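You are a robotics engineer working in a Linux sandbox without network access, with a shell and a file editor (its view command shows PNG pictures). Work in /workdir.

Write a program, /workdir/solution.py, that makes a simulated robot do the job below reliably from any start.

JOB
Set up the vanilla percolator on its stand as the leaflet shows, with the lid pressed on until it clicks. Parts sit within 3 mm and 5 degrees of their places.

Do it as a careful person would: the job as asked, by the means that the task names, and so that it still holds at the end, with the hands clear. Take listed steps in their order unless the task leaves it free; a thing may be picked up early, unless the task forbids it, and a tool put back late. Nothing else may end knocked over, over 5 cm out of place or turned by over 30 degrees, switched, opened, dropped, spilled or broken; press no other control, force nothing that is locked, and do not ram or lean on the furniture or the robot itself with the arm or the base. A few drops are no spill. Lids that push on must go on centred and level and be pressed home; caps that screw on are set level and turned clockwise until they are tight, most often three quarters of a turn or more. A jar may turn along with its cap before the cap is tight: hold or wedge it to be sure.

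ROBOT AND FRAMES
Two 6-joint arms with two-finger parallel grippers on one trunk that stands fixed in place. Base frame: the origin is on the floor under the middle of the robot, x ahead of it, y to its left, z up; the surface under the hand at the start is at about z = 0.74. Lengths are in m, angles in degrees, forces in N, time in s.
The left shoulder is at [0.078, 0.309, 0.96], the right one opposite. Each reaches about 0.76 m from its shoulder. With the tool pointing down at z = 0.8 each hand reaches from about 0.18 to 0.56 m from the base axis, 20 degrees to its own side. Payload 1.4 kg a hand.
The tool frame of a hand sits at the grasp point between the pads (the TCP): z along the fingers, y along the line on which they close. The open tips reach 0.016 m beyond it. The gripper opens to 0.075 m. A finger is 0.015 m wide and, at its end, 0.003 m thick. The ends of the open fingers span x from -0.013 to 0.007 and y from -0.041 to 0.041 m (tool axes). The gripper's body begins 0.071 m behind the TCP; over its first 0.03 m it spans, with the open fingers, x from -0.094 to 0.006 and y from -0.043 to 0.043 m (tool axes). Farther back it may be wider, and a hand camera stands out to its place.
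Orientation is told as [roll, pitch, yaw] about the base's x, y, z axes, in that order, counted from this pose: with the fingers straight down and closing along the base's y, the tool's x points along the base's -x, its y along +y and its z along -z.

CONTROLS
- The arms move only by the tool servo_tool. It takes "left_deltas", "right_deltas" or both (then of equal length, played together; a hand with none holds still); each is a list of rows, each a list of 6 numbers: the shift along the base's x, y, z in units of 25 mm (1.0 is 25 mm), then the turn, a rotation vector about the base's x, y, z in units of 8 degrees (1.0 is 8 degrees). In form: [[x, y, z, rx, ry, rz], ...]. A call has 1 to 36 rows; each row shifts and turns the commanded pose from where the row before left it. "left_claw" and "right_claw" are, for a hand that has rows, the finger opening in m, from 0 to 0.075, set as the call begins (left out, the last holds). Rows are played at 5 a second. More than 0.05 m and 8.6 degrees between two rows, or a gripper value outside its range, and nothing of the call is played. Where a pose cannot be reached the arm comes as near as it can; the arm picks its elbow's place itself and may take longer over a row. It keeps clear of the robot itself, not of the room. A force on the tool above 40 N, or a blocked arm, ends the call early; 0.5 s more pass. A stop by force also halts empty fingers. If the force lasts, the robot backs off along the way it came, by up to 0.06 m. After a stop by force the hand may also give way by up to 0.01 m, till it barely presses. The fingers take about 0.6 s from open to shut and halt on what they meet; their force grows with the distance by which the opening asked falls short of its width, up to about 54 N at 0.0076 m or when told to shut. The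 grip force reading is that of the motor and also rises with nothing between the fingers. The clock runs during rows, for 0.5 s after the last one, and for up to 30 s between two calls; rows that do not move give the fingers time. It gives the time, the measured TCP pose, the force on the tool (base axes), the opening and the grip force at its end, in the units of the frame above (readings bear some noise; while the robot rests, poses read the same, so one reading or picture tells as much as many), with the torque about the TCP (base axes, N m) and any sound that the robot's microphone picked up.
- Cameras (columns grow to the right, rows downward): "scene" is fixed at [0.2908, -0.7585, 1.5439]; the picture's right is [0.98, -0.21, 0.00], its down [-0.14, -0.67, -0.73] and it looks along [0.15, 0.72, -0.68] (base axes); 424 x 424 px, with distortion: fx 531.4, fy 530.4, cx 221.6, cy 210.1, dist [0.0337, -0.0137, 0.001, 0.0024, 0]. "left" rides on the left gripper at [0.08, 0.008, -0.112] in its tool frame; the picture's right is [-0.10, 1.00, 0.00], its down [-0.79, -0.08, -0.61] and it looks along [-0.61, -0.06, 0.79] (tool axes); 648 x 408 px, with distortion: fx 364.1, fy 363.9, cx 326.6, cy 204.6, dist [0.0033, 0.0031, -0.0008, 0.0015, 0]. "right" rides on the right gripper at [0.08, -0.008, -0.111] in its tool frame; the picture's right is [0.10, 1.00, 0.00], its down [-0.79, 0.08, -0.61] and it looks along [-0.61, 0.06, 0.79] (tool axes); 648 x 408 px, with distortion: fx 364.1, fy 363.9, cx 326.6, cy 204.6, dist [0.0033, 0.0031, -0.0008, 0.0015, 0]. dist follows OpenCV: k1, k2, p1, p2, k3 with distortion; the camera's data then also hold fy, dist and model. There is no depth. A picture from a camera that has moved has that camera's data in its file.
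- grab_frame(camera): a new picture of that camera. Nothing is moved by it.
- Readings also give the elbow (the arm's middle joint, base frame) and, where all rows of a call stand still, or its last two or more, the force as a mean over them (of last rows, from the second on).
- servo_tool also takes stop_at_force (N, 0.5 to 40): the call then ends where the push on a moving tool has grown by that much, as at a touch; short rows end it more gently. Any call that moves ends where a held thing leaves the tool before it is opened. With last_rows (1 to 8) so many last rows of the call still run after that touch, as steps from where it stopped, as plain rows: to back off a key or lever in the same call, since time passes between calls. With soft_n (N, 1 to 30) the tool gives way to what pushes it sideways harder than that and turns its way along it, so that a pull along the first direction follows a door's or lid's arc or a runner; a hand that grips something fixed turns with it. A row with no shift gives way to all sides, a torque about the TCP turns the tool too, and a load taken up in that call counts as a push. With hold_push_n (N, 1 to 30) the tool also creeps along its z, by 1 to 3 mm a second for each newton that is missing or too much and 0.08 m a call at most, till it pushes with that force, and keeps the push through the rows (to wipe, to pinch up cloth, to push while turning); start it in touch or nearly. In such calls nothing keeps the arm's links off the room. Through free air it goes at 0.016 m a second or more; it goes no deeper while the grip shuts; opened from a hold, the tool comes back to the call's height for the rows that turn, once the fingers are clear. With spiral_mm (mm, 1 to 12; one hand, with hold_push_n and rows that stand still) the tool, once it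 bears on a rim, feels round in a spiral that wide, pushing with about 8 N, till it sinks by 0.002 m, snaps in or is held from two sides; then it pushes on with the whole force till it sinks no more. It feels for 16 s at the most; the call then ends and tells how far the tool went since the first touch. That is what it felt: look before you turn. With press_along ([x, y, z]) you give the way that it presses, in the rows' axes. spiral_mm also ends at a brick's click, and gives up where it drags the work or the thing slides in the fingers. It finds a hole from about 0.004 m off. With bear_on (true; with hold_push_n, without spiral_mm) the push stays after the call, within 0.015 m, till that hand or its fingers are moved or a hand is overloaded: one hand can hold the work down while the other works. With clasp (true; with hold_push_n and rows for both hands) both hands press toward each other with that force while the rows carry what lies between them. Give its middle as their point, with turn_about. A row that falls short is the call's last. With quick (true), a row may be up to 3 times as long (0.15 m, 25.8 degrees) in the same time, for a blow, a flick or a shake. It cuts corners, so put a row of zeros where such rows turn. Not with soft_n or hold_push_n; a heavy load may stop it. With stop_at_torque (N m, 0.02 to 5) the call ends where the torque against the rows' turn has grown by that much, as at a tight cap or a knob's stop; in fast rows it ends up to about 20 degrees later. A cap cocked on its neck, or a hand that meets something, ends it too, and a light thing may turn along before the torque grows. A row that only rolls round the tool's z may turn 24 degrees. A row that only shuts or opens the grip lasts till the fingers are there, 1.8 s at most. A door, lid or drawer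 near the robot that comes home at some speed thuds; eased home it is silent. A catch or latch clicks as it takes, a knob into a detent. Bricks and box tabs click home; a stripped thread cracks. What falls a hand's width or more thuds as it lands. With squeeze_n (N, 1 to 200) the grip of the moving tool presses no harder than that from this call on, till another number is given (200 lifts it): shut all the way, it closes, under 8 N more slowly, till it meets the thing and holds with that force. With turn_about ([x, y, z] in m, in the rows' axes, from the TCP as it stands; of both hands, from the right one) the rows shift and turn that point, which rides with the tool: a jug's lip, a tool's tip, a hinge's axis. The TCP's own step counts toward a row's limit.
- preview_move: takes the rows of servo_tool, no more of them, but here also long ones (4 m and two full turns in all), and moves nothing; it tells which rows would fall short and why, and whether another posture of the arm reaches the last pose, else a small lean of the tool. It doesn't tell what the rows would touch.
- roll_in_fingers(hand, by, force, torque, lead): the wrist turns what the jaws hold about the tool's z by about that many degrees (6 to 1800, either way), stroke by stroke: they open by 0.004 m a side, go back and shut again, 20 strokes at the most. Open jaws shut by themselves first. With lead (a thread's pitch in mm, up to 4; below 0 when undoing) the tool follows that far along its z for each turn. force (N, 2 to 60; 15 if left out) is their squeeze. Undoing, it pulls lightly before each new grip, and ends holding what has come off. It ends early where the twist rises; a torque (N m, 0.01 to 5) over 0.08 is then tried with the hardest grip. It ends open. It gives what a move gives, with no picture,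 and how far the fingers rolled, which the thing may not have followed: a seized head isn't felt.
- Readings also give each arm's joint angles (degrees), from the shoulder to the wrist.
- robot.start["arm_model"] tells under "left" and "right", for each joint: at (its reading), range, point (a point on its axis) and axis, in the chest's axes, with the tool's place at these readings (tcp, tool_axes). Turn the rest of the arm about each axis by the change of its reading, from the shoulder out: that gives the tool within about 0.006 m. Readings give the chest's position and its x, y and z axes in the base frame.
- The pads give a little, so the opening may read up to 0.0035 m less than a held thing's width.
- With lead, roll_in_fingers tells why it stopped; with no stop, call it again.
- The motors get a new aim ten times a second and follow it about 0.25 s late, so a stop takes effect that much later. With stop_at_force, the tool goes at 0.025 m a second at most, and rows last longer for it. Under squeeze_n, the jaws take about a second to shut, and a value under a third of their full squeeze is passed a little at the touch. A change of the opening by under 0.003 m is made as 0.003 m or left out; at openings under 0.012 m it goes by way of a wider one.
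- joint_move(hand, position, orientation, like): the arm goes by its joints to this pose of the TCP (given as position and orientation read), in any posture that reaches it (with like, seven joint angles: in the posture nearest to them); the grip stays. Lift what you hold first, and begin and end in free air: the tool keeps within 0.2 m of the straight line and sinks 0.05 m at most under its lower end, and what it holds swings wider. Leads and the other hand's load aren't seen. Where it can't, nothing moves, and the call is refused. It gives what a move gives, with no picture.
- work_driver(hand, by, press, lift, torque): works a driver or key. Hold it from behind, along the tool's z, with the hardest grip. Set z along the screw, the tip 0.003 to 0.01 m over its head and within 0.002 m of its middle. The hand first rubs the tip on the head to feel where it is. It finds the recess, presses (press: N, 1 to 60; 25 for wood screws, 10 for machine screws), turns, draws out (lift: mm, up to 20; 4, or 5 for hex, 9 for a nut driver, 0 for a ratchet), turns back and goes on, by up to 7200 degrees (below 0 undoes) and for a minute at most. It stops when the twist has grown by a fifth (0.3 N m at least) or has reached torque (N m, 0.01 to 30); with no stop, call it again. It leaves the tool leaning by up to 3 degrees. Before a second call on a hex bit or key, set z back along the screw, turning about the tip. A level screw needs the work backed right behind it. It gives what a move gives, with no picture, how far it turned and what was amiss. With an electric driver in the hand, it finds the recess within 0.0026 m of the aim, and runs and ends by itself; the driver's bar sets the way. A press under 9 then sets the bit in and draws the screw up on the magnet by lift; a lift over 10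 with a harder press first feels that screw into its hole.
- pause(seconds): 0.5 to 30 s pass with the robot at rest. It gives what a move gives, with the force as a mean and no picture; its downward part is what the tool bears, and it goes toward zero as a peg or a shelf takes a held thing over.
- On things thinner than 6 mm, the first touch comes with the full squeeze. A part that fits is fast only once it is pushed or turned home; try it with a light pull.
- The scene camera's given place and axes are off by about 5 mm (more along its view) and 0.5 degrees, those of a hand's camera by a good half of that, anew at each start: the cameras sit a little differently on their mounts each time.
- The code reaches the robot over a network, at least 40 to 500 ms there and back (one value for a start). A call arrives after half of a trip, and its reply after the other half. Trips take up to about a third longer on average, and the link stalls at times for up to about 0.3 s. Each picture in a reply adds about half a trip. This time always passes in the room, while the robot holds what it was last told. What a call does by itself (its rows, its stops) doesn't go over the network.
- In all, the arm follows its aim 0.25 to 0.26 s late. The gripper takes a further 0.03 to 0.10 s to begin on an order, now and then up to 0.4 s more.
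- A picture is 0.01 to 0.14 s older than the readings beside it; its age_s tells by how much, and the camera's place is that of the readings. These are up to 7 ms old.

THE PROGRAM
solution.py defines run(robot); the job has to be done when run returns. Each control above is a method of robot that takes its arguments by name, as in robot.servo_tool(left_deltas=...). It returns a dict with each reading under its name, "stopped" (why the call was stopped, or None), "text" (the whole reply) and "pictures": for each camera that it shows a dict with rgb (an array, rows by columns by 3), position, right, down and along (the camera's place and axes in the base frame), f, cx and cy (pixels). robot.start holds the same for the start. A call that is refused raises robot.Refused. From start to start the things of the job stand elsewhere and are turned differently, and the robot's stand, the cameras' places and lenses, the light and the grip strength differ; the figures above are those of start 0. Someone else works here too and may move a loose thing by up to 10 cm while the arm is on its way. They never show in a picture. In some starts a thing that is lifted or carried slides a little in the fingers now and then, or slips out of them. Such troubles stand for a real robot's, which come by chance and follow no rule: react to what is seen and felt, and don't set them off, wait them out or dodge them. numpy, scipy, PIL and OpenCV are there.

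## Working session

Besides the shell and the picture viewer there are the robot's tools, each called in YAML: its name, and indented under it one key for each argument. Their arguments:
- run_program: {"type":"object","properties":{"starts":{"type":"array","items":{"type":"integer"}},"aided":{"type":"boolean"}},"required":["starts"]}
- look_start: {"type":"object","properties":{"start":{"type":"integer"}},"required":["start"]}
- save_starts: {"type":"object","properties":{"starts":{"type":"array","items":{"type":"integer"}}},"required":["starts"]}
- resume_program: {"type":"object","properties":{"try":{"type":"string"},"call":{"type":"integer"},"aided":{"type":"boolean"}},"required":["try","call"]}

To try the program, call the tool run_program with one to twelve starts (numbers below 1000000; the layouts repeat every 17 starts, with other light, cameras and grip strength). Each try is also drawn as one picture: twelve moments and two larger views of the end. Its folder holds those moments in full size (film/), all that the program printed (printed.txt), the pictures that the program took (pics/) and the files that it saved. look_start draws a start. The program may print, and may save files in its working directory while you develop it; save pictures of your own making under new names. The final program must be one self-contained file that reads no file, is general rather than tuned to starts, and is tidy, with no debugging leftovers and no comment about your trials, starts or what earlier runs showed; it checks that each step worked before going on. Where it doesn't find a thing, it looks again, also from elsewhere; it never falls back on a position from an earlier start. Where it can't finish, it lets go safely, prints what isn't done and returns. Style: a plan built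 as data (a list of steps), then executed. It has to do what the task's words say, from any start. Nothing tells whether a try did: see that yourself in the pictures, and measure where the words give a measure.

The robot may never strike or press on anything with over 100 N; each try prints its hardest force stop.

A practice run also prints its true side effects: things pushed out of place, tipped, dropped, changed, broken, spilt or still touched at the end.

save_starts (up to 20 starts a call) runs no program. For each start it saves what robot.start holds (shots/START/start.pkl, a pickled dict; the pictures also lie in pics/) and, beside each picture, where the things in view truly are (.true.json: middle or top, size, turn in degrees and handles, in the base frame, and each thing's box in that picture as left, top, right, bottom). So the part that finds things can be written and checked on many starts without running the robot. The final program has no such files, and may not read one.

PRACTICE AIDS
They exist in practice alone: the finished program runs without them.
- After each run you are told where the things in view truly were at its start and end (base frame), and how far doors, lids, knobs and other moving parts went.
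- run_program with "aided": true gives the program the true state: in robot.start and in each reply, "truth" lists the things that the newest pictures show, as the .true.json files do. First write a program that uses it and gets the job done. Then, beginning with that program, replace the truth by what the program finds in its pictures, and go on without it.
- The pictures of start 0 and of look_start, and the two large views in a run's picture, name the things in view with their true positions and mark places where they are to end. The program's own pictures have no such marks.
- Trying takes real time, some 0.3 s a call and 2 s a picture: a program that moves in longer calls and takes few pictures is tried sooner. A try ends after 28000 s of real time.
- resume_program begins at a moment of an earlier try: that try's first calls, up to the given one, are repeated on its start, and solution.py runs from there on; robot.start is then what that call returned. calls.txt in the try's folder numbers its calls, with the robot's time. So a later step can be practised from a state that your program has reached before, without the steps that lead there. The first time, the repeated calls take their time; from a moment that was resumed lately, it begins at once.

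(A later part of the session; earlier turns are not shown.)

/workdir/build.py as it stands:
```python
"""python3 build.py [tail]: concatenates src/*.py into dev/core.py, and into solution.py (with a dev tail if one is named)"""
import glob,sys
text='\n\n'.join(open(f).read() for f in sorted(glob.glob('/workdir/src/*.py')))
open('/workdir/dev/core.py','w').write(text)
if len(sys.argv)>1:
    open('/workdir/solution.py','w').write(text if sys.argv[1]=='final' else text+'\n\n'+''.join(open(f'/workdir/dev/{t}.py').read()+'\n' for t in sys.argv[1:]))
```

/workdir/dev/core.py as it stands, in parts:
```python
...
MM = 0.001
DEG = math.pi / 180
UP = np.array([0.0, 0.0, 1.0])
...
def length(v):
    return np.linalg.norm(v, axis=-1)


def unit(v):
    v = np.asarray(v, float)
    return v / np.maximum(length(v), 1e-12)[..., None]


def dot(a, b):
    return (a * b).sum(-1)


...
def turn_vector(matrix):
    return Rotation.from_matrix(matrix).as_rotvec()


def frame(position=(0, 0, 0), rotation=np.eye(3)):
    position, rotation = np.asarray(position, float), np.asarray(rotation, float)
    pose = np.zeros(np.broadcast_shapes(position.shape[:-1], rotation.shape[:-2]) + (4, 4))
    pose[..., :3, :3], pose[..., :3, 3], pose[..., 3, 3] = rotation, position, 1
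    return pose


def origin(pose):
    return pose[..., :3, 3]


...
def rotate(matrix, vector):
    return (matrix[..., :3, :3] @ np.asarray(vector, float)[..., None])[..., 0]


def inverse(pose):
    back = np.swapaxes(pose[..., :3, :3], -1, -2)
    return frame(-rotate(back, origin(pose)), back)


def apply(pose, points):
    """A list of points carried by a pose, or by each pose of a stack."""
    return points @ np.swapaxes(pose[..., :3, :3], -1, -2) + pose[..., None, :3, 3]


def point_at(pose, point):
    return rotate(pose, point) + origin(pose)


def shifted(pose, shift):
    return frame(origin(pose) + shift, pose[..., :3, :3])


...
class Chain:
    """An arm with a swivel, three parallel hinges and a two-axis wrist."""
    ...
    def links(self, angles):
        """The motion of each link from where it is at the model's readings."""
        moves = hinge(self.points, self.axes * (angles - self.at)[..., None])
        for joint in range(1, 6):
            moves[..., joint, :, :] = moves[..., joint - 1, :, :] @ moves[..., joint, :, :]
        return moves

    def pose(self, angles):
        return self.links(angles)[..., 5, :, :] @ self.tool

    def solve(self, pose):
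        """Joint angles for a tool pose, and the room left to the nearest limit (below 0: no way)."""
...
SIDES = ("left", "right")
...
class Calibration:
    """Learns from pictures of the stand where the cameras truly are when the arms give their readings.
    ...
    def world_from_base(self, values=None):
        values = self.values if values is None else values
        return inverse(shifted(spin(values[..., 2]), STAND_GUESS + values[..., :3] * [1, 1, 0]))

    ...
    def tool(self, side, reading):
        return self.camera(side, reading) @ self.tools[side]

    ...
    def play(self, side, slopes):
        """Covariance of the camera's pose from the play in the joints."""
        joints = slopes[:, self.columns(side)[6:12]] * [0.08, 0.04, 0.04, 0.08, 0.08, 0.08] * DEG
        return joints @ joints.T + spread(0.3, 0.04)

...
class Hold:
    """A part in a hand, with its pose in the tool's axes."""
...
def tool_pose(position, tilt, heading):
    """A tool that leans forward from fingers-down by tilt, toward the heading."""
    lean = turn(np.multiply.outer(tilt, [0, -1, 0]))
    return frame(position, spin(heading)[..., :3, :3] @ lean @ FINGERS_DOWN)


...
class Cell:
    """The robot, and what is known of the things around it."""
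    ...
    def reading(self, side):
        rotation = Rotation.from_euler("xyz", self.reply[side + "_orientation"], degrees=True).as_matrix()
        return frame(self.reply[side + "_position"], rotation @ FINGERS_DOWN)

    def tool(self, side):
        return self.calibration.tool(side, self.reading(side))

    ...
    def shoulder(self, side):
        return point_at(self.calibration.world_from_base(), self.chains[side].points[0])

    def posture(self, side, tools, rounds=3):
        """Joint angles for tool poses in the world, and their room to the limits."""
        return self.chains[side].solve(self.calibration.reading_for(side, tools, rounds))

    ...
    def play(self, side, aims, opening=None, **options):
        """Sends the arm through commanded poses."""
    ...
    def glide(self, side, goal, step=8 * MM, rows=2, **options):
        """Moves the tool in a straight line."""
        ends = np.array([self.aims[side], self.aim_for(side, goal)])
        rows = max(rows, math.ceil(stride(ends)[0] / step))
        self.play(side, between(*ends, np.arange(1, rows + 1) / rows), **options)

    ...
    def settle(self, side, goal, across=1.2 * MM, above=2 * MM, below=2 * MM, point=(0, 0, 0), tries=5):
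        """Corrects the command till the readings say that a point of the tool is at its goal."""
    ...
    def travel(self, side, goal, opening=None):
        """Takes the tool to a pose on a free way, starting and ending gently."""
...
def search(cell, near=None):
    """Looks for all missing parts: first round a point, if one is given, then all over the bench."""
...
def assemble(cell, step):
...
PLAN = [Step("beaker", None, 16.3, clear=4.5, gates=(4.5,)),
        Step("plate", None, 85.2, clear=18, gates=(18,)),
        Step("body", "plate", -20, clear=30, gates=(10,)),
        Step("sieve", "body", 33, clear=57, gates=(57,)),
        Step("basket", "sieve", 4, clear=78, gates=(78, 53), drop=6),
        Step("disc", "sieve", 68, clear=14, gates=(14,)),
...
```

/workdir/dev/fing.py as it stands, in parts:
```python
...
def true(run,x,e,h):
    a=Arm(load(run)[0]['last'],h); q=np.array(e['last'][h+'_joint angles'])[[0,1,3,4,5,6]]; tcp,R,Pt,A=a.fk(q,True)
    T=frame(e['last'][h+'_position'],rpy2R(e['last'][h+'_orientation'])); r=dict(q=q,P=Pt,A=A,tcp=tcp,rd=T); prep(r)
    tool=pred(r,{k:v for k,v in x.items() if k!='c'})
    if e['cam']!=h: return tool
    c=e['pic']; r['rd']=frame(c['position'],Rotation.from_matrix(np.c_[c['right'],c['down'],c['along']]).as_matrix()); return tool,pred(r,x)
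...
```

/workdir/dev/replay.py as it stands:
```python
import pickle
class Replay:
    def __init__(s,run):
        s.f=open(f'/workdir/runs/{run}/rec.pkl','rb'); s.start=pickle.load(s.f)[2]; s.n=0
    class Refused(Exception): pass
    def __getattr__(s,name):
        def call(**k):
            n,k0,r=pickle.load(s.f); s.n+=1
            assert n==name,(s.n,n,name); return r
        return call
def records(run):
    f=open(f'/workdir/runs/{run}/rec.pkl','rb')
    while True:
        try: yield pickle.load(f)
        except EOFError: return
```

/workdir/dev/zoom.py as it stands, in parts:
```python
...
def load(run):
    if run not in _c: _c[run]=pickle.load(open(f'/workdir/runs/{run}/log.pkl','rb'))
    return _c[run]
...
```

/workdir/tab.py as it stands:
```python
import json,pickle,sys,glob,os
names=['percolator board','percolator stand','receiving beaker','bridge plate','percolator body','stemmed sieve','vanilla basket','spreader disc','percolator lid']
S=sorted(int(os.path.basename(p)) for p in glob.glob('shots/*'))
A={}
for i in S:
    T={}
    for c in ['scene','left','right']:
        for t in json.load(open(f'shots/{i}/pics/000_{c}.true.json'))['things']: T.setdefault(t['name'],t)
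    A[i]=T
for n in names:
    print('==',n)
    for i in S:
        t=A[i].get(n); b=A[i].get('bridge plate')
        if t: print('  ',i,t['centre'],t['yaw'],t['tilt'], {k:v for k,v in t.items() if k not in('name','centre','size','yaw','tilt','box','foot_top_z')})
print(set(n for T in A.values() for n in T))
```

```bash
cd /workdir; export OMP_NUM_THREADS=1 OPENBLAS_NUM_THREADS=1
cat > dev/t13.py <<'E'
import sys; sys.path.insert(0,'/workdir/dev')
from core import *
from replay import records
np.set_printoptions(precision=1,suppress=True,linewidth=200)
st=next(records('014_start59'))[2]; ch=Chain(st,'right'); print(ch.limits/DEG)
print('points in tool',apply(inverse(ch.tool),ch.points)*1e3)
K=np.array([80,80,80,10,10,10.])
for sx,sy in [(.51,.01),(.51,-.04),(.51,-.09),(.51,-.14),(.56,-.04),(.56,-.14)]:
    h=math.atan2(sy+.309,sx-.078); u=np.array([math.cos(h),math.sin(h),0])
    p=np.array([sx,sy,.748+.190])-.014*u
    for lean in range(0,70,1):
        T=tool_pose(p,lean*DEG,h)@frame([-.005,0,-.016]); q,room=ch.solve(T)
        if room>4*DEG: break
    for th in (8,14,20):
        F=28*(u*math.tan(th*DEG)-UP); L=ch.links(q); P=point_at(L,ch.points); A=rotate(L,ch.axes)
        tau=np.cross(p-P,F)@np.eye(3); tau=(tau*A).sum(1); C=ch.pose(q+tau/K)
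        print(sx,sy,'lean',lean,'q',q/DEG,'th',th,'dq',tau/K/DEG,'cmd',(origin(C)-origin(T))@np.array([u,UP]).T*1e3,'%.0f deg'%(length(turn_vector(C[:3,:3]@T[:3,:3].T))/DEG),'room %.0f'%(ch.solve(C)[1]/DEG))
E
python3 dev/t13.py; python3 dev/tab.py 2>/dev/null | head -0; python3 - <<'E'
import json,glob
for s in range(17):
    for f in glob.glob(f'/workdir/shots/{s}/pics/*scene*.true.json'):
        d=json.load(open(f)); d=d if isinstance(d,list) else d.get('things',d)
        print(s,[t.get('centre') for t in d if t['name']=='percolator stand'],end='; ')
E
```

```text
[[-148.  173.]
 [ -88.  118.]
 [   2.  175.]
 [ -88.   88.]
 [   2.  178.]
 [-118.  118.]]
points in tool [[ 282.6 -105.    52.6]
 [ 263.6  -98.7   11.6]
 [ 196.5  -75.9 -242.6]
 [ -43.9    0.4 -240.2]
 [ -81.6   11.9 -166.3]
 [ -44.    -0.  -131. ]]
0.51 0.01 lean 25 q [34.4 50.9 38.1 66.1 89.1 -1.9] th 8 dq [ 0.1 10.2  5.6  4.5  0.  -0. ] cmd [ -51.5 -114.7] 20 deg room 9
0.51 0.01 lean 25 q [34.4 50.9 38.1 66.1 89.1 -1.9] th 14 dq [ 0.1 10.2  5.2  0.1 -0.1 -0. ] cmd [ -30.9 -113.7] 16 deg room 9
0.51 0.01 lean 25 q [34.4 50.9 38.1 66.1 89.1 -1.9] th 20 dq [ 0.1 10.1  4.8 -4.5 -0.2 -0. ] cmd [  -9.1 -110.7] 10 deg room 9
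0.51 -0.04 lean 19 q [29.9 51.7 35.3 74.  89.3 -1.9] th 8 dq [ 0.   9.7  5.1  0.1 -0.1 -0. ] cmd [ -28.  -102.3] 15 deg room 7
0.51 -0.04 lean 19 q [29.9 51.7 35.3 74.  89.3 -1.9] th 14 dq [ 0.1  9.6  4.7 -4.4 -0.2 -0. ] cmd [  -7.1 -101.5] 10 deg room 7
0.51 -0.04 lean 19 q [29.9 51.7 35.3 74.  89.3 -1.9] th 20 dq [ 0.1  9.6  4.2 -9.1 -0.3  0. ] cmd [ 14.9 -98.7] 5 deg room 7
0.51 -0.09 lean 14 q [25.  51.8 34.6 79.6 89.5 -1.9] th 8 dq [ 0.   9.2  4.6 -3.6 -0.2 -0. ] cmd [ -9.1 -93.8] 10 deg room 7
0.51 -0.09 lean 14 q [25.  51.8 34.6 79.6 89.5 -1.9] th 14 dq [ 0.1  9.2  4.2 -8.1 -0.3  0. ] cmd [ 11.9 -93.2] 5 deg room 7
0.51 -0.09 lean 14 q [25.  51.8 34.6 79.6 89.5 -1.9] th 20 dq [  0.1   9.1   3.8 -12.9  -0.4   0. ] cmd [ 34.1 -90.5] 0 deg room 6
0.51 -0.14 lean 10 q [19.6 51.4 35.2 83.4 89.7 -1.8] th 8 dq [ 0.   8.8  4.2 -6.5 -0.2 -0. ] cmd [  5.4 -88.3] 7 deg room 7
0.51 -0.14 lean 10 q [19.6 51.4 35.2 83.4 89.7 -1.8] th 14 dq [  0.1   8.8   3.8 -11.   -0.3   0. ] cmd [ 26.5 -87.8] 2 deg room 7
0.51 -0.14 lean 10 q [19.6 51.4 35.2 83.4 89.7 -1.8] th 20 dq [  0.1   8.7   3.4 -15.8  -0.4   0. ] cmd [ 48.7 -85.2] 4 deg room 6
0.56 -0.04 lean 28 q [27.3 52.5 36.  63.5 89.1 -1.7] th 8 dq [ 0.  10.6  5.9  6.7  0.1 -0. ] cmd [ -62.8 -123.1] 23 deg room 8
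0.56 -0.04 lean 28 q [27.3 52.5 36.  63.5 89.1 -1.7] th 14 dq [ 0.1 10.5  5.5  2.4 -0.  -0. ] cmd [ -42.5 -122. ] 18 deg room 8
0.56 -0.04 lean 28 q [27.3 52.5 36.  63.5 89.1 -1.7] th 20 dq [ 0.1 10.5  5.1 -2.2 -0.1 -0. ] cmd [ -21.  -119.1] 13 deg room 8
0.56 -0.14 lean 20 q [17.6 52.  34.9 73.1 89.4 -1.6] th 8 dq [ 0.   9.8  5.2  0.9 -0.  -0. ] cmd [ -31.8 -104.4] 16 deg room 7
0.56 -0.14 lean 20 q [17.6 52.  34.9 73.1 89.4 -1.6] th 14 dq [ 0.1  9.7  4.8 -3.6 -0.1 -0. ] cmd [ -10.9 -103.6] 11 deg room 7
0.56 -0.14 lean 20 q [17.6 52.  34.9 73.1 89.4 -1.6] th 20 dq [ 0.1  9.7  4.3 -8.4 -0.2  0. ] cmd [  11.  -100.8] 6 deg room 7
0 []; 1 [[0.51, -0.09, 0.799]]; 2 [[0.51, 0.01, 0.799]]; 3 [[0.51, -0.14, 0.799]]; 4 [[0.51, -0.09, 0.799]]; 5 []; 6 []; 7 [[0.51, -0.04, 0.799]]; 8 []; 9 []; 10 []; 11 [[0.51, -0.09, 0.799]]; 12 []; 13 [[0.51, -0.04, 0.799]]; 14 [[0.56, -0.14, 0.799]]; 15 []; 16 [[0.51, -0.09, 0.799]]; 
```

```bash
cd /workdir; export OMP_NUM_THREADS=1 OPENBLAS_NUM_THREADS=1; cat > dev/state.py <<'E'
def state_of(c):
    return dict(cal={k:v for k,v in c.calibration.__dict__.items() if k!='chains'},chains={s:ch.__dict__ for s,ch in c.chains.items()},aims=c.aims,trims=c.trims,places=c.places,seated=c.seated,trail=c.trail,
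        holds={s:h and h.__dict__ for s,h in c.holds.items()},fv={s:len(v) for s,v in c.finger_views.items()})
def revive(robot,path,reply=None):
    import pickle; d=pickle.load(open(path,'rb')); c=Cell.__new__(Cell); c.robot=robot; c.reply=reply or robot.start; c.sounds=[]; c.wary=False
    c.chains={s:Chain.__new__(Chain) for s in SIDES}
    for s in SIDES: c.chains[s].__dict__.update(d['chains'][s])
    c.calibration=Calibration.__new__(Calibration); c.calibration.__dict__.update(d['cal'],chains=c.chains)
    c.aims,c.trims,c.places,c.seated,c.trail=d['aims'],d['trims'],d['places'],d['seated'],d['trail']
    c.holds={s:h and Hold(**h) for s,h in d['holds'].items()}; c.finger_views={s:[None]*4 for s in SIDES}
    return c
E
cat > /tmp/mk.py <<'E'
import sys,pickle; sys.path.insert(0,'/workdir/dev')
from core import *
from replay import Replay
exec(open('/workdir/dev/state.py').read())
r=Replay('012_start59'); c=Cell(r); search(c)
for step in PLAN:
    for k in range(2):
        try:
            assemble(c,step); break
        except Trouble as t: print(t)
print(r.n,c.seated); pickle.dump(state_of(c),open('/workdir/runs/012_start59/state_%d.pkl'%r.n,'wb'))
E
python3 /tmp/mk.py; tail -4 runs/012_start59/calls.txt
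cat > dev/x6.py <<'E'
def run(robot):
    c=revive(robot,'/workdir/runs/012_start59/state_275.pkl'); side='right'; cal=c.calibration; chain=c.chains[side]
    K=np.array([80,80,80,10,10,10.]); TIP=np.array([5,0,16])*MM
    top=point_at(c.places['lid'],UP*.0434); u=unit((top-c.shoulder(side))*[1,1,0]); h=math.atan2(u[1],u[0])
    for lean in np.arange(20,60,2)*DEG:
        T=tool_pose(top-.012*u,lean,h)@frame(-TIP)
        if c.posture(side,np.array([T,shifted(T,UP*.022)]))[1].min()>4*DEG: break
    print('lean',lean/DEG)
    c.travel(side,shifted(T,UP*.022),.028); c.settle(side,shifted(T,UP*.022),1.5*MM,point=TIP)
    c.glide(side,shifted(T,UP*.005),4*MM); c.settle(side,shifted(T,UP*.005),1.5*MM,point=TIP)
    c.glide(side,shifted(T,-UP*.003),2*MM)
    rd=c.reading(side); q=chain.solve(rd)[0]; L=chain.links(q); B=inverse(cal.world_from_base()); p=point_at(B@c.tool(side),TIP)
    d=rotate(B,u*math.tan(10*DEG)-UP); tau=dot(np.cross(p-point_at(L,chain.points),d),rotate(L,chain.axes))
    def show(tag):
        r=c.reply; t=[(x['centre'],x['tilt']) for x in r.get('truth',[]) if x['name'] in('percolator lid',)]
        print(tag,((point_at(c.tool(side),TIP)-top)*1e3).round(1),r['right_orientation'][1],r['right_wrist_force'],r.get('heard'),t)
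    show('touch'); f0=0
    for f in (4,8,12,16,20,24,28,32):
        try: c.play(side,chain.pose(q+np.outer(np.linspace(f0,f,5)[1:],tau/K)))
        except Trouble: show(c.reply['stopped']); break
        show(f); f0=f
        if length((point_at(c.reading(side),TIP)-point_at(rd,TIP))[:2])>.006: break
    if not c.reply['stopped']: c.play(side,chain.pose(q+np.outer(np.linspace(f0,0,12)[1:],tau/K)))
    show('off'); c.glide(side,shifted(T,UP*.025),4*MM); show('up')
E
python3 build.py state x6
```

```text
the fingers missed the body
275 ['beaker', 'plate', 'body', 'sieve', 'basket', 'disc', 'lid']
272 490.0 s servo_tool
273 492.7 s servo_tool
274 492.9 s grab_frame
275 493.4 s grab_frame
```

resume_program:
  try: "012_start59"
  call: 273
  aided: true

```text
start 59: the program ran to its end; ended at 519 s after 16 calls; force stops 0; side effects: none; picture: runs/015_start59/film.png
truly, at the start (base frame, m): receiving beaker middle [0.425, 0.294, 0.773], turned 149.0 degrees; bridge plate middle [0.59, 0.16, 0.76], turned -90.0 degrees; percolator body middle [0.484, 0.089, 0.793], turned -114.0 degrees; stemmed sieve middle [0.41, -0.001, 0.789], turned 95.0 degrees; vanilla basket middle [0.401, -0.283, 0.78], turned -138.0 degrees; spreader disc middle [0.55, -0.155, 0.754], turned -80.0 degrees; percolator lid middle [0.544, -0.224, 0.776], turned 89.0 degrees; percolator stand middle [0.51, -0.04, 0.799], turned -90.0 degrees; percolator board middle [0.53, -0.04, 0.76], turned -90.0 degrees; cheesecloth middle [0.58, 0.459, 0.768], its own corners [[0.564, 0.44, 0.749], [0.523, 0.351, 0.744], [0.556, 0.523, 0.77], [0.62, 0.607, 0.741]], 21% lying open; tape dispenser middle [0.3, -0.6, 0.936], turned 90.0 degrees; stapler arm middle [0.51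, -0.609, 0.941], turned to -0.0 degrees (shut 0.0, open 9.0)
truly, at the end (base frame, m): receiving beaker middle [0.51, -0.041, 0.792], turned 66.0 degrees; bridge plate middle [0.51, -0.04, 0.839], turned -90.0 degrees; percolator body middle [0.511, -0.04, 0.859], turned -135.0 degrees; percolator lid middle [0.511, -0.04, 0.922], turned 110.0 degrees; percolator stand middle [0.51, -0.04, 0.799], turned -90.0 degrees; percolator board middle [0.53, -0.04, 0.76], turned -90.0 degrees; percolator leaflet middle [0.787, -0.07, 0.873], turned -90.0 degrees; cheesecloth middle [0.58, 0.459, 0.768], its own corners [[0.564, 0.44, 0.749], [0.523, 0.351, 0.744], [0.556, 0.523, 0.77], [0.62, 0.607, 0.741]], 21% lying open
truly, parts that move: stapler arm turns from 0 (shut) to 9 (open) degrees: -0 at the start, -0 to -0 on the way, -0 at the end
lean 22.0
touch [-9.4 -4.6  2.1] -24.4 [7.7, 4.2, 4.9] None [([0.511, -0.04, 0.924], 0)]
4 [-9.1 -4.8  0.5] -24.7 [-3.5, -2.2, 3.2] None [([0.511, -0.04, 0.924], 0)]
8 [-8.8 -4.9  0.1] -24.8 [4.3, 3.0, 9.8] None [([0.511, -0.04, 0.924], 0)]
12 [-8.5 -6.2 -1.6] -24.8 [-6.4, -3.0, 8.1] None [([0.511, -0.04, 0.924], 0)]
16 [-8.9 -5.1 -2.5] -24.6 [-2.0, -1.6, 14.9] None [([0.512, -0.04, 0.923], 0)]
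20 [-9.3 -5.7 -4. ] -24.4 [-2.4, -1.3, 18.2] None [([0.511, -0.04, 0.923], 1)]
24 [-9.1 -4.9 -5. ] -24.2 [-4.2, -2.4, 20.8] snap [([0.511, -0.04, 0.922], 0)]
28 [-10.5  -5.2  -8. ] -23.8 [-5.7, -2.1, 23.4] None [([0.511, -0.04, 0.922], 0)]
32 [-10.4  -5.8 -13.5] -23.0 [-4.7, -2.3, 27.8] None [([0.511, -0.04, 0.922], 0)]
off [-10.   -5.4   0.8] -24.8 [-1.1, 0.3, -1.0] None [([0.511, -0.04, 0.922], 0)]
up [-10.1  -5.5  29.5] -24.6 [-8.1, -5.1, -4.3] None [([0.511, -0.04, 0.922], 0)]
```

```bash
cd /workdir
sed -n 1,110p src/f2_find.py; sed -n 158,200p src/f2_find.py; sed -n 158,222p src/e_vision.py; head -12 src/a_geom.py
```

```text
# ---------------------------------------------------------------- finding the parts

# The ways in which a part can rest: the tilt of its axis, and how readily that is believed.
RESTING_TILTS = {"beaker": {0: 1, 18: 1, 90: 0.9, 180: 0.8}, "plate": {0: 1}, "body": {0: 1, 86: 1, 180: 0.8},
                 "sieve": {0: 1, 18: 1, 102: 0.9}, "basket": {0: 1, 15: 1, 90: 1, 180: 1},
                 "disc": {0: 1, 18: 1, 138: 0.7, 180: 0.8}, "lid": {0: 1, 14: 1, 90: 0.8, 180: 0.8}}
WORK_AREA = np.array([(-290, -450), (178, 470)]) * MM
GRID = 8 * MM


def warmth(rgb):
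    red, green, blue = np.moveaxis(rgb, -1, 0)
    return np.clip(((green - blue) / (green + blue + 10) - 0.09) / 0.09, 0, 1) * (red > 0.95 * green)


def coolness(rgb):
    return 1 - warmth(rgb)


def darkness(rgb):
    return np.clip((125 - rgb.max(-1)) / 30, 0, 1)


def whiteness(rgb):
    return np.clip((rgb.min(-1) - 120) / 40, 0, 1)


def steeliness(rgb):
    return coolness(rgb) * np.clip((rgb.max(-1) - 40) / 30, 0, 1)


# The colours of rings (radius, height) that lie just under the parts' surfaces.
PAINT = {"basket": [(warmth, [(21.8, 18), (21.8, 44), (11, 0.25), (14, 0.25), (17, 0.25)]),
                    (coolness, [(11, 63.4), (14, 63.5), (16, 63.55)])],
         "disc": [(warmth, [(17, 3), (11.8, 7), (9.5, 11.9), (15, 0.2)])],
         "lid": [(darkness, [(29.2, 12), (29.2, 32), (20, 43.2), (5, 57.1), (14, 40.2)])],
         "plate": [(whiteness, [(21, 9.8)])],
         "body": [(steeliness, [(25.8, 45), (25.8, 65), (25.8, 85), (23.4, 80), (12, 32.8)])],
         "sieve": [(steeliness, [(15, 3.7), (15, 0.4)])],
         "beaker": [(steeliness, [(24.3, 50), (12, 2)])]}


def middle_of(name, pose):
    return point_at(pose, SHAPES[name].middle)


def tilt_of(pose):
    return angle_between(axis_of(pose), UP)


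def ground_level(places):
    """The height of the table, the board, the stand's foot or the rails under places (x, y)."""
    outside = (abs(places[..., :2] - [20 * MM, 0]) - [140 * MM, 320 * MM]).max(-1)
    on_stand = (abs(places[..., :2]) < [50 * MM, 75 * MM]).all(-1)
    on_rails = (abs(places[..., :2] - [80 * MM, 200 * MM]) < 25 * MM).all(-1)
    return TABLE_LEVEL * np.clip(0.5 + outside / (30 * MM), 0, 1) + 16 * MM * on_stand + 7 * MM * on_rails


def resting_poses(name, tilt, places, headings):
    """Per heading, the poses of a part that rests at this tilt with its middle over the places."""
    shape, poses = SHAPES[name], []
    for heading in headings:
        rotation = turn(UP * heading) @ turn([0, tilt * DEG, 0])
        height = -((shape.cloud - shape.middle) @ rotation.T)[:, 2].min()
        poses.append(frame(np.c_[places, ground_level(places) + height] - rotation @ shape.middle, rotation))
    return np.array(poses)


def weigh(name, poses, views, reach):
    """How well the part at each of the poses agrees with the edges in the views."""
    shape, total, count = SHAPES[name], np.zeros(len(poses)), np.full(len(poses), 0.7)
    sketches = np.array([shape.sketch(index) for index in range(-15, 16)]) if shape.turned else None
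    for view in views:
        seen = inverse(view.pose) @ poses
        middles = point_at(seen, shape.middle)
        inside = (middles[:, 2] > 0.06) & (abs(view.project(middles) - view.size / 2) < view.size / 2 + 10).all(1)
        count += inside
        for batch in np.array_split(np.flatnonzero(inside), 1 + inside.sum() // 4000) if inside.any() else ():
            if shape.turned:
                eye = origin(inverse(seen[batch])) - shape.middle
                sketch = sketches[np.rint(np.arcsin(unit(eye)[:, 2]) / shape.SKETCH_STEP).astype(int) + 15]
                total[batch] += view.evidence(seen[batch] @ spin(np.arctan2(eye[:, 1], eye[:, 0])),
                                              sketch[:, 0], sketch[:, 1], reach)
            else:
                total[batch] += view.evidence(seen[batch], *shape.sketch(15), reach)
    return 3 * total / count ** 0.8


def colour_match(name, pose, views):
    """The share of a part's visible surface that has the right colour."""
    matches = [[0.6]]
    for test, rings in PAINT[name]:
        points = np.vstack([circled(UP * height * MM, radius * MM)[0] for radius, height in rings])
        for view in views:
            shown = points[~SHAPES[name].hides(points, point_at(inverse(pose), origin(view.pose)))]
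            shown = shown[view.in_sight(SHAPES[name], pose, view.pose, shown)]
            columns, rows = view.project(apply(inverse(view.pose) @ pose, shown)).round().astype(int).T
            matches.append(test(view.rgb[rows, columns].astype(float)))
    return np.concatenate(matches).mean()


def end_over_end(name, pose):
    return pose @ hinge(SHAPES[name].middle, [math.pi, 0, 0])


def about_middle(name, shift, angle):
    """Covariance of a part's pose when its middle may shift (mm) and it may turn about that (degrees)."""
    shape, carry = SHAPES[name], np.eye(6)
    carry[:3, 3:] = skew(shape.middle)
    angle = np.broadcast_to(angle, 3) * [1, 1, 0 if shape.turned else 1]
    return places[order[merit[order] > 0.1 * merit.max()]]


def facing(name, pose, views):
    """The views that show a part at this pose, best first."""
    shape, ranks = SHAPES[name], []
    for index, view in enumerate(views):
        middle = point_at(inverse(view.pose), middle_of(name, pose))
        if middle[2] > 0.05 and (abs(view.project(middle) - view.size / 2) < view.size / 2 + 25).all():
            share = view.shows(apply(inverse(view.pose) @ pose, shape.cloud[::5])).mean()
            ranks += [(length(middle) / share, index)] if share > 0.2 else []
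    return [views[index] for _, index in sorted(ranks)]


def rests(name, pose, taken):
    """Whether a part at this pose touches what is around it, and reaches into nothing."""
    cloud = apply(pose, SHAPES[name].cloud)
    gap = min(shape.distance(apply(inverse(place), cloud), 10 * MM).min() for shape, place in [(GROUND, WORLD), *taken])
    return -5 * MM < gap < (6 if SHAPES[name].turned else 11) * MM and middle_of(name, pose)[0] < WORK_AREA[1, 0]


def spot(name, views, taken):
    """The best fit of a part that rests anywhere in the views, or None."""
    places = busy_places(name, views, taken)
    shape, random, best = SHAPES[name], np.random.default_rng(0), (0, None)
    for tilt, belief in RESTING_TILTS[name].items() if len(places) else ():
        count = 12 if not shape.turned else 1 if tilt in (0, 180) else 6 if tilt < 30 else 10 if tilt > 120 else 20
        headings = np.arange(count) * (2 if shape.turned else 1) * math.pi / count
        poses = resting_poses(name, tilt, places, headings).reshape(-1, 4, 4)
        poses = distinct(name, poses[np.argsort(-weigh(name, poses, views, 9))[:2000]], 24 if count > 10 else 12)
        poses = distinct(name, polish(name, poses, views, [(9, 3, 6), (6, 2, 4)], random), 8)
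        poses = distinct(name, polish(name, poses, views, [(6, 1.5, 3), (3, 1, 2), (3, 0.7, 1.5)], random), 3)
        if name == "basket":
            poses = [max(pose, end_over_end(name, pose), key=lambda way: colour_match(name, way, views)) for pose in poses]
        for pose in poses:
            near = facing(name, pose, views)[:4]
            if near and colour_match(name, pose, near) > 0.5:
                fit = align(shape, pose, about_middle(name, 3, 6), near, [2.5, 2.5, 1.5, 1, 1])
                merit = belief * (fit.quality - 0.3) * fit.matched.sum() ** 0.5
                if merit > best[0] and rests(name, fit.pose, taken):
                    best = merit, fit
    return best[1]

@dataclass
class Fit:
    """A shape's pose as the views show it."""
    pose: np.ndarray
    doubt: np.ndarray
    cameras: list
    knowledge: list  # per view, what its edges alone tell about the camera's pose
    matched: np.ndarray  # per view, the edge points that were found in the picture
    shown: np.ndarray  # per view, the edge points that ought to be there
    cover: np.ndarray  # per view, the share of the shape's edges that is in sight
    surprise: float  # the squared distance from the expected pose, in standard deviations
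    views: list

    @property
    def quality(self):
        return self.matched.sum() / (self.shown.sum() + 10)


def align(shapes, expected, doubt, views, widths, start=None):
    """Moves a shape, and the cameras within their own doubt, till its edges lie on those in the views."""
    shapes = shapes if isinstance(shapes, list) else [shapes] * len(views)
    pose, cameras = start or (expected, [view.pose for view in views])
    priors = [np.linalg.inv(cov + spread(1e-3, 1e-4)) for cov in [doubt] + [view.doubt for view in views]]
    count, last_width = len(views), None
    prior = np.zeros((6 * count + 6,) * 2)
    for index, block in enumerate(priors):
        prior[6 * index:6 * index + 6, 6 * index:6 * index + 6] = block
    for width in widths:
        if width != last_width:
            outlines = [view.outline(shape, pose, camera) for shape, view, camera in zip(shapes, views, cameras)]
        last_width, rows, offsets, weights, owners = width, [np.zeros((0, len(prior)))], [[]], [[]], [[]]
        for index, (view, camera, (points, directions, _)) in enumerate(zip(views, cameras, outlines)):
            if len(points) == 0:
                continue
            seen = inverse(camera) @ pose
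            places = apply(seen, points)
            pixels = view.project(places)
            normals = unit(view.project(apply(seen, points + 0.1 * MM * directions)) - pixels)[:, ::-1] * [1, -1]
            offset, weight = view.nearest_edges(pixels, normals, width)
            pull = np.c_[normals, -dot(normals, places[:, :2]) / places[:, 2]] * view.focal[0] / places[:, 2:]
            own = pull @ seen[:3, :3]
            row = np.zeros((len(points), len(prior)))
            row[:, :6] = np.c_[own, np.cross(points, own)]
            row[:, 6 * index + 6:6 * index + 12] = -np.c_[pull, np.cross(places, pull)]
            rows.append(row), offsets.append(offset), weights.append(weight), owners.append([index] * len(points))
        rows, offsets, weights, owners = (np.concatenate(items) for items in (rows, offsets, weights, owners))
        strayed = np.concatenate([twist_between(expected, pose)]
                                 + [twist_between(view.pose, camera) for view, camera in zip(views, cameras)])
        step = np.zeros(len(prior))
        for _ in range(4):
            trust = weights / (1 + ((offsets - rows @ step) / (0.8 * width)) ** 2) ** 2 / max(width, 1) ** 2
            known = rows.T @ (rows * trust[:, None])
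            step = np.linalg.solve(known + prior, rows.T @ (trust * offsets) - prior @ strayed)
        pose = nudged(pose, step[:6])
        cameras = [nudged(camera, step[6 * index + 6:6 * index + 12]) for index, camera in enumerate(cameras)]
    hits = weights * np.exp(-0.5 * ((offsets - rows @ step) / 0.9) ** 2)
    return Fit(pose, np.linalg.inv(known + prior)[:6, :6], cameras,
               [known[6 * index + 6:6 * index + 12, 6 * index + 6:6 * index + 12] for index in range(count)],
               np.array([hits[owners == index].sum() for index in range(count)]),
               np.array([len(points) for points, _, _ in outlines]),
               np.array([len(points) / max(total, 1) for points, _, total in outlines]),
               float((strayed + step) @ prior @ (strayed + step)), views)


import math
from contextlib import contextmanager
from dataclasses import dataclass
from functools import cache

import cv2
import numpy as np
from scipy.spatial import ConvexHull
from scipy.spatial.transform import Rotation

MM = 0.001
DEG = math.pi / 180
```

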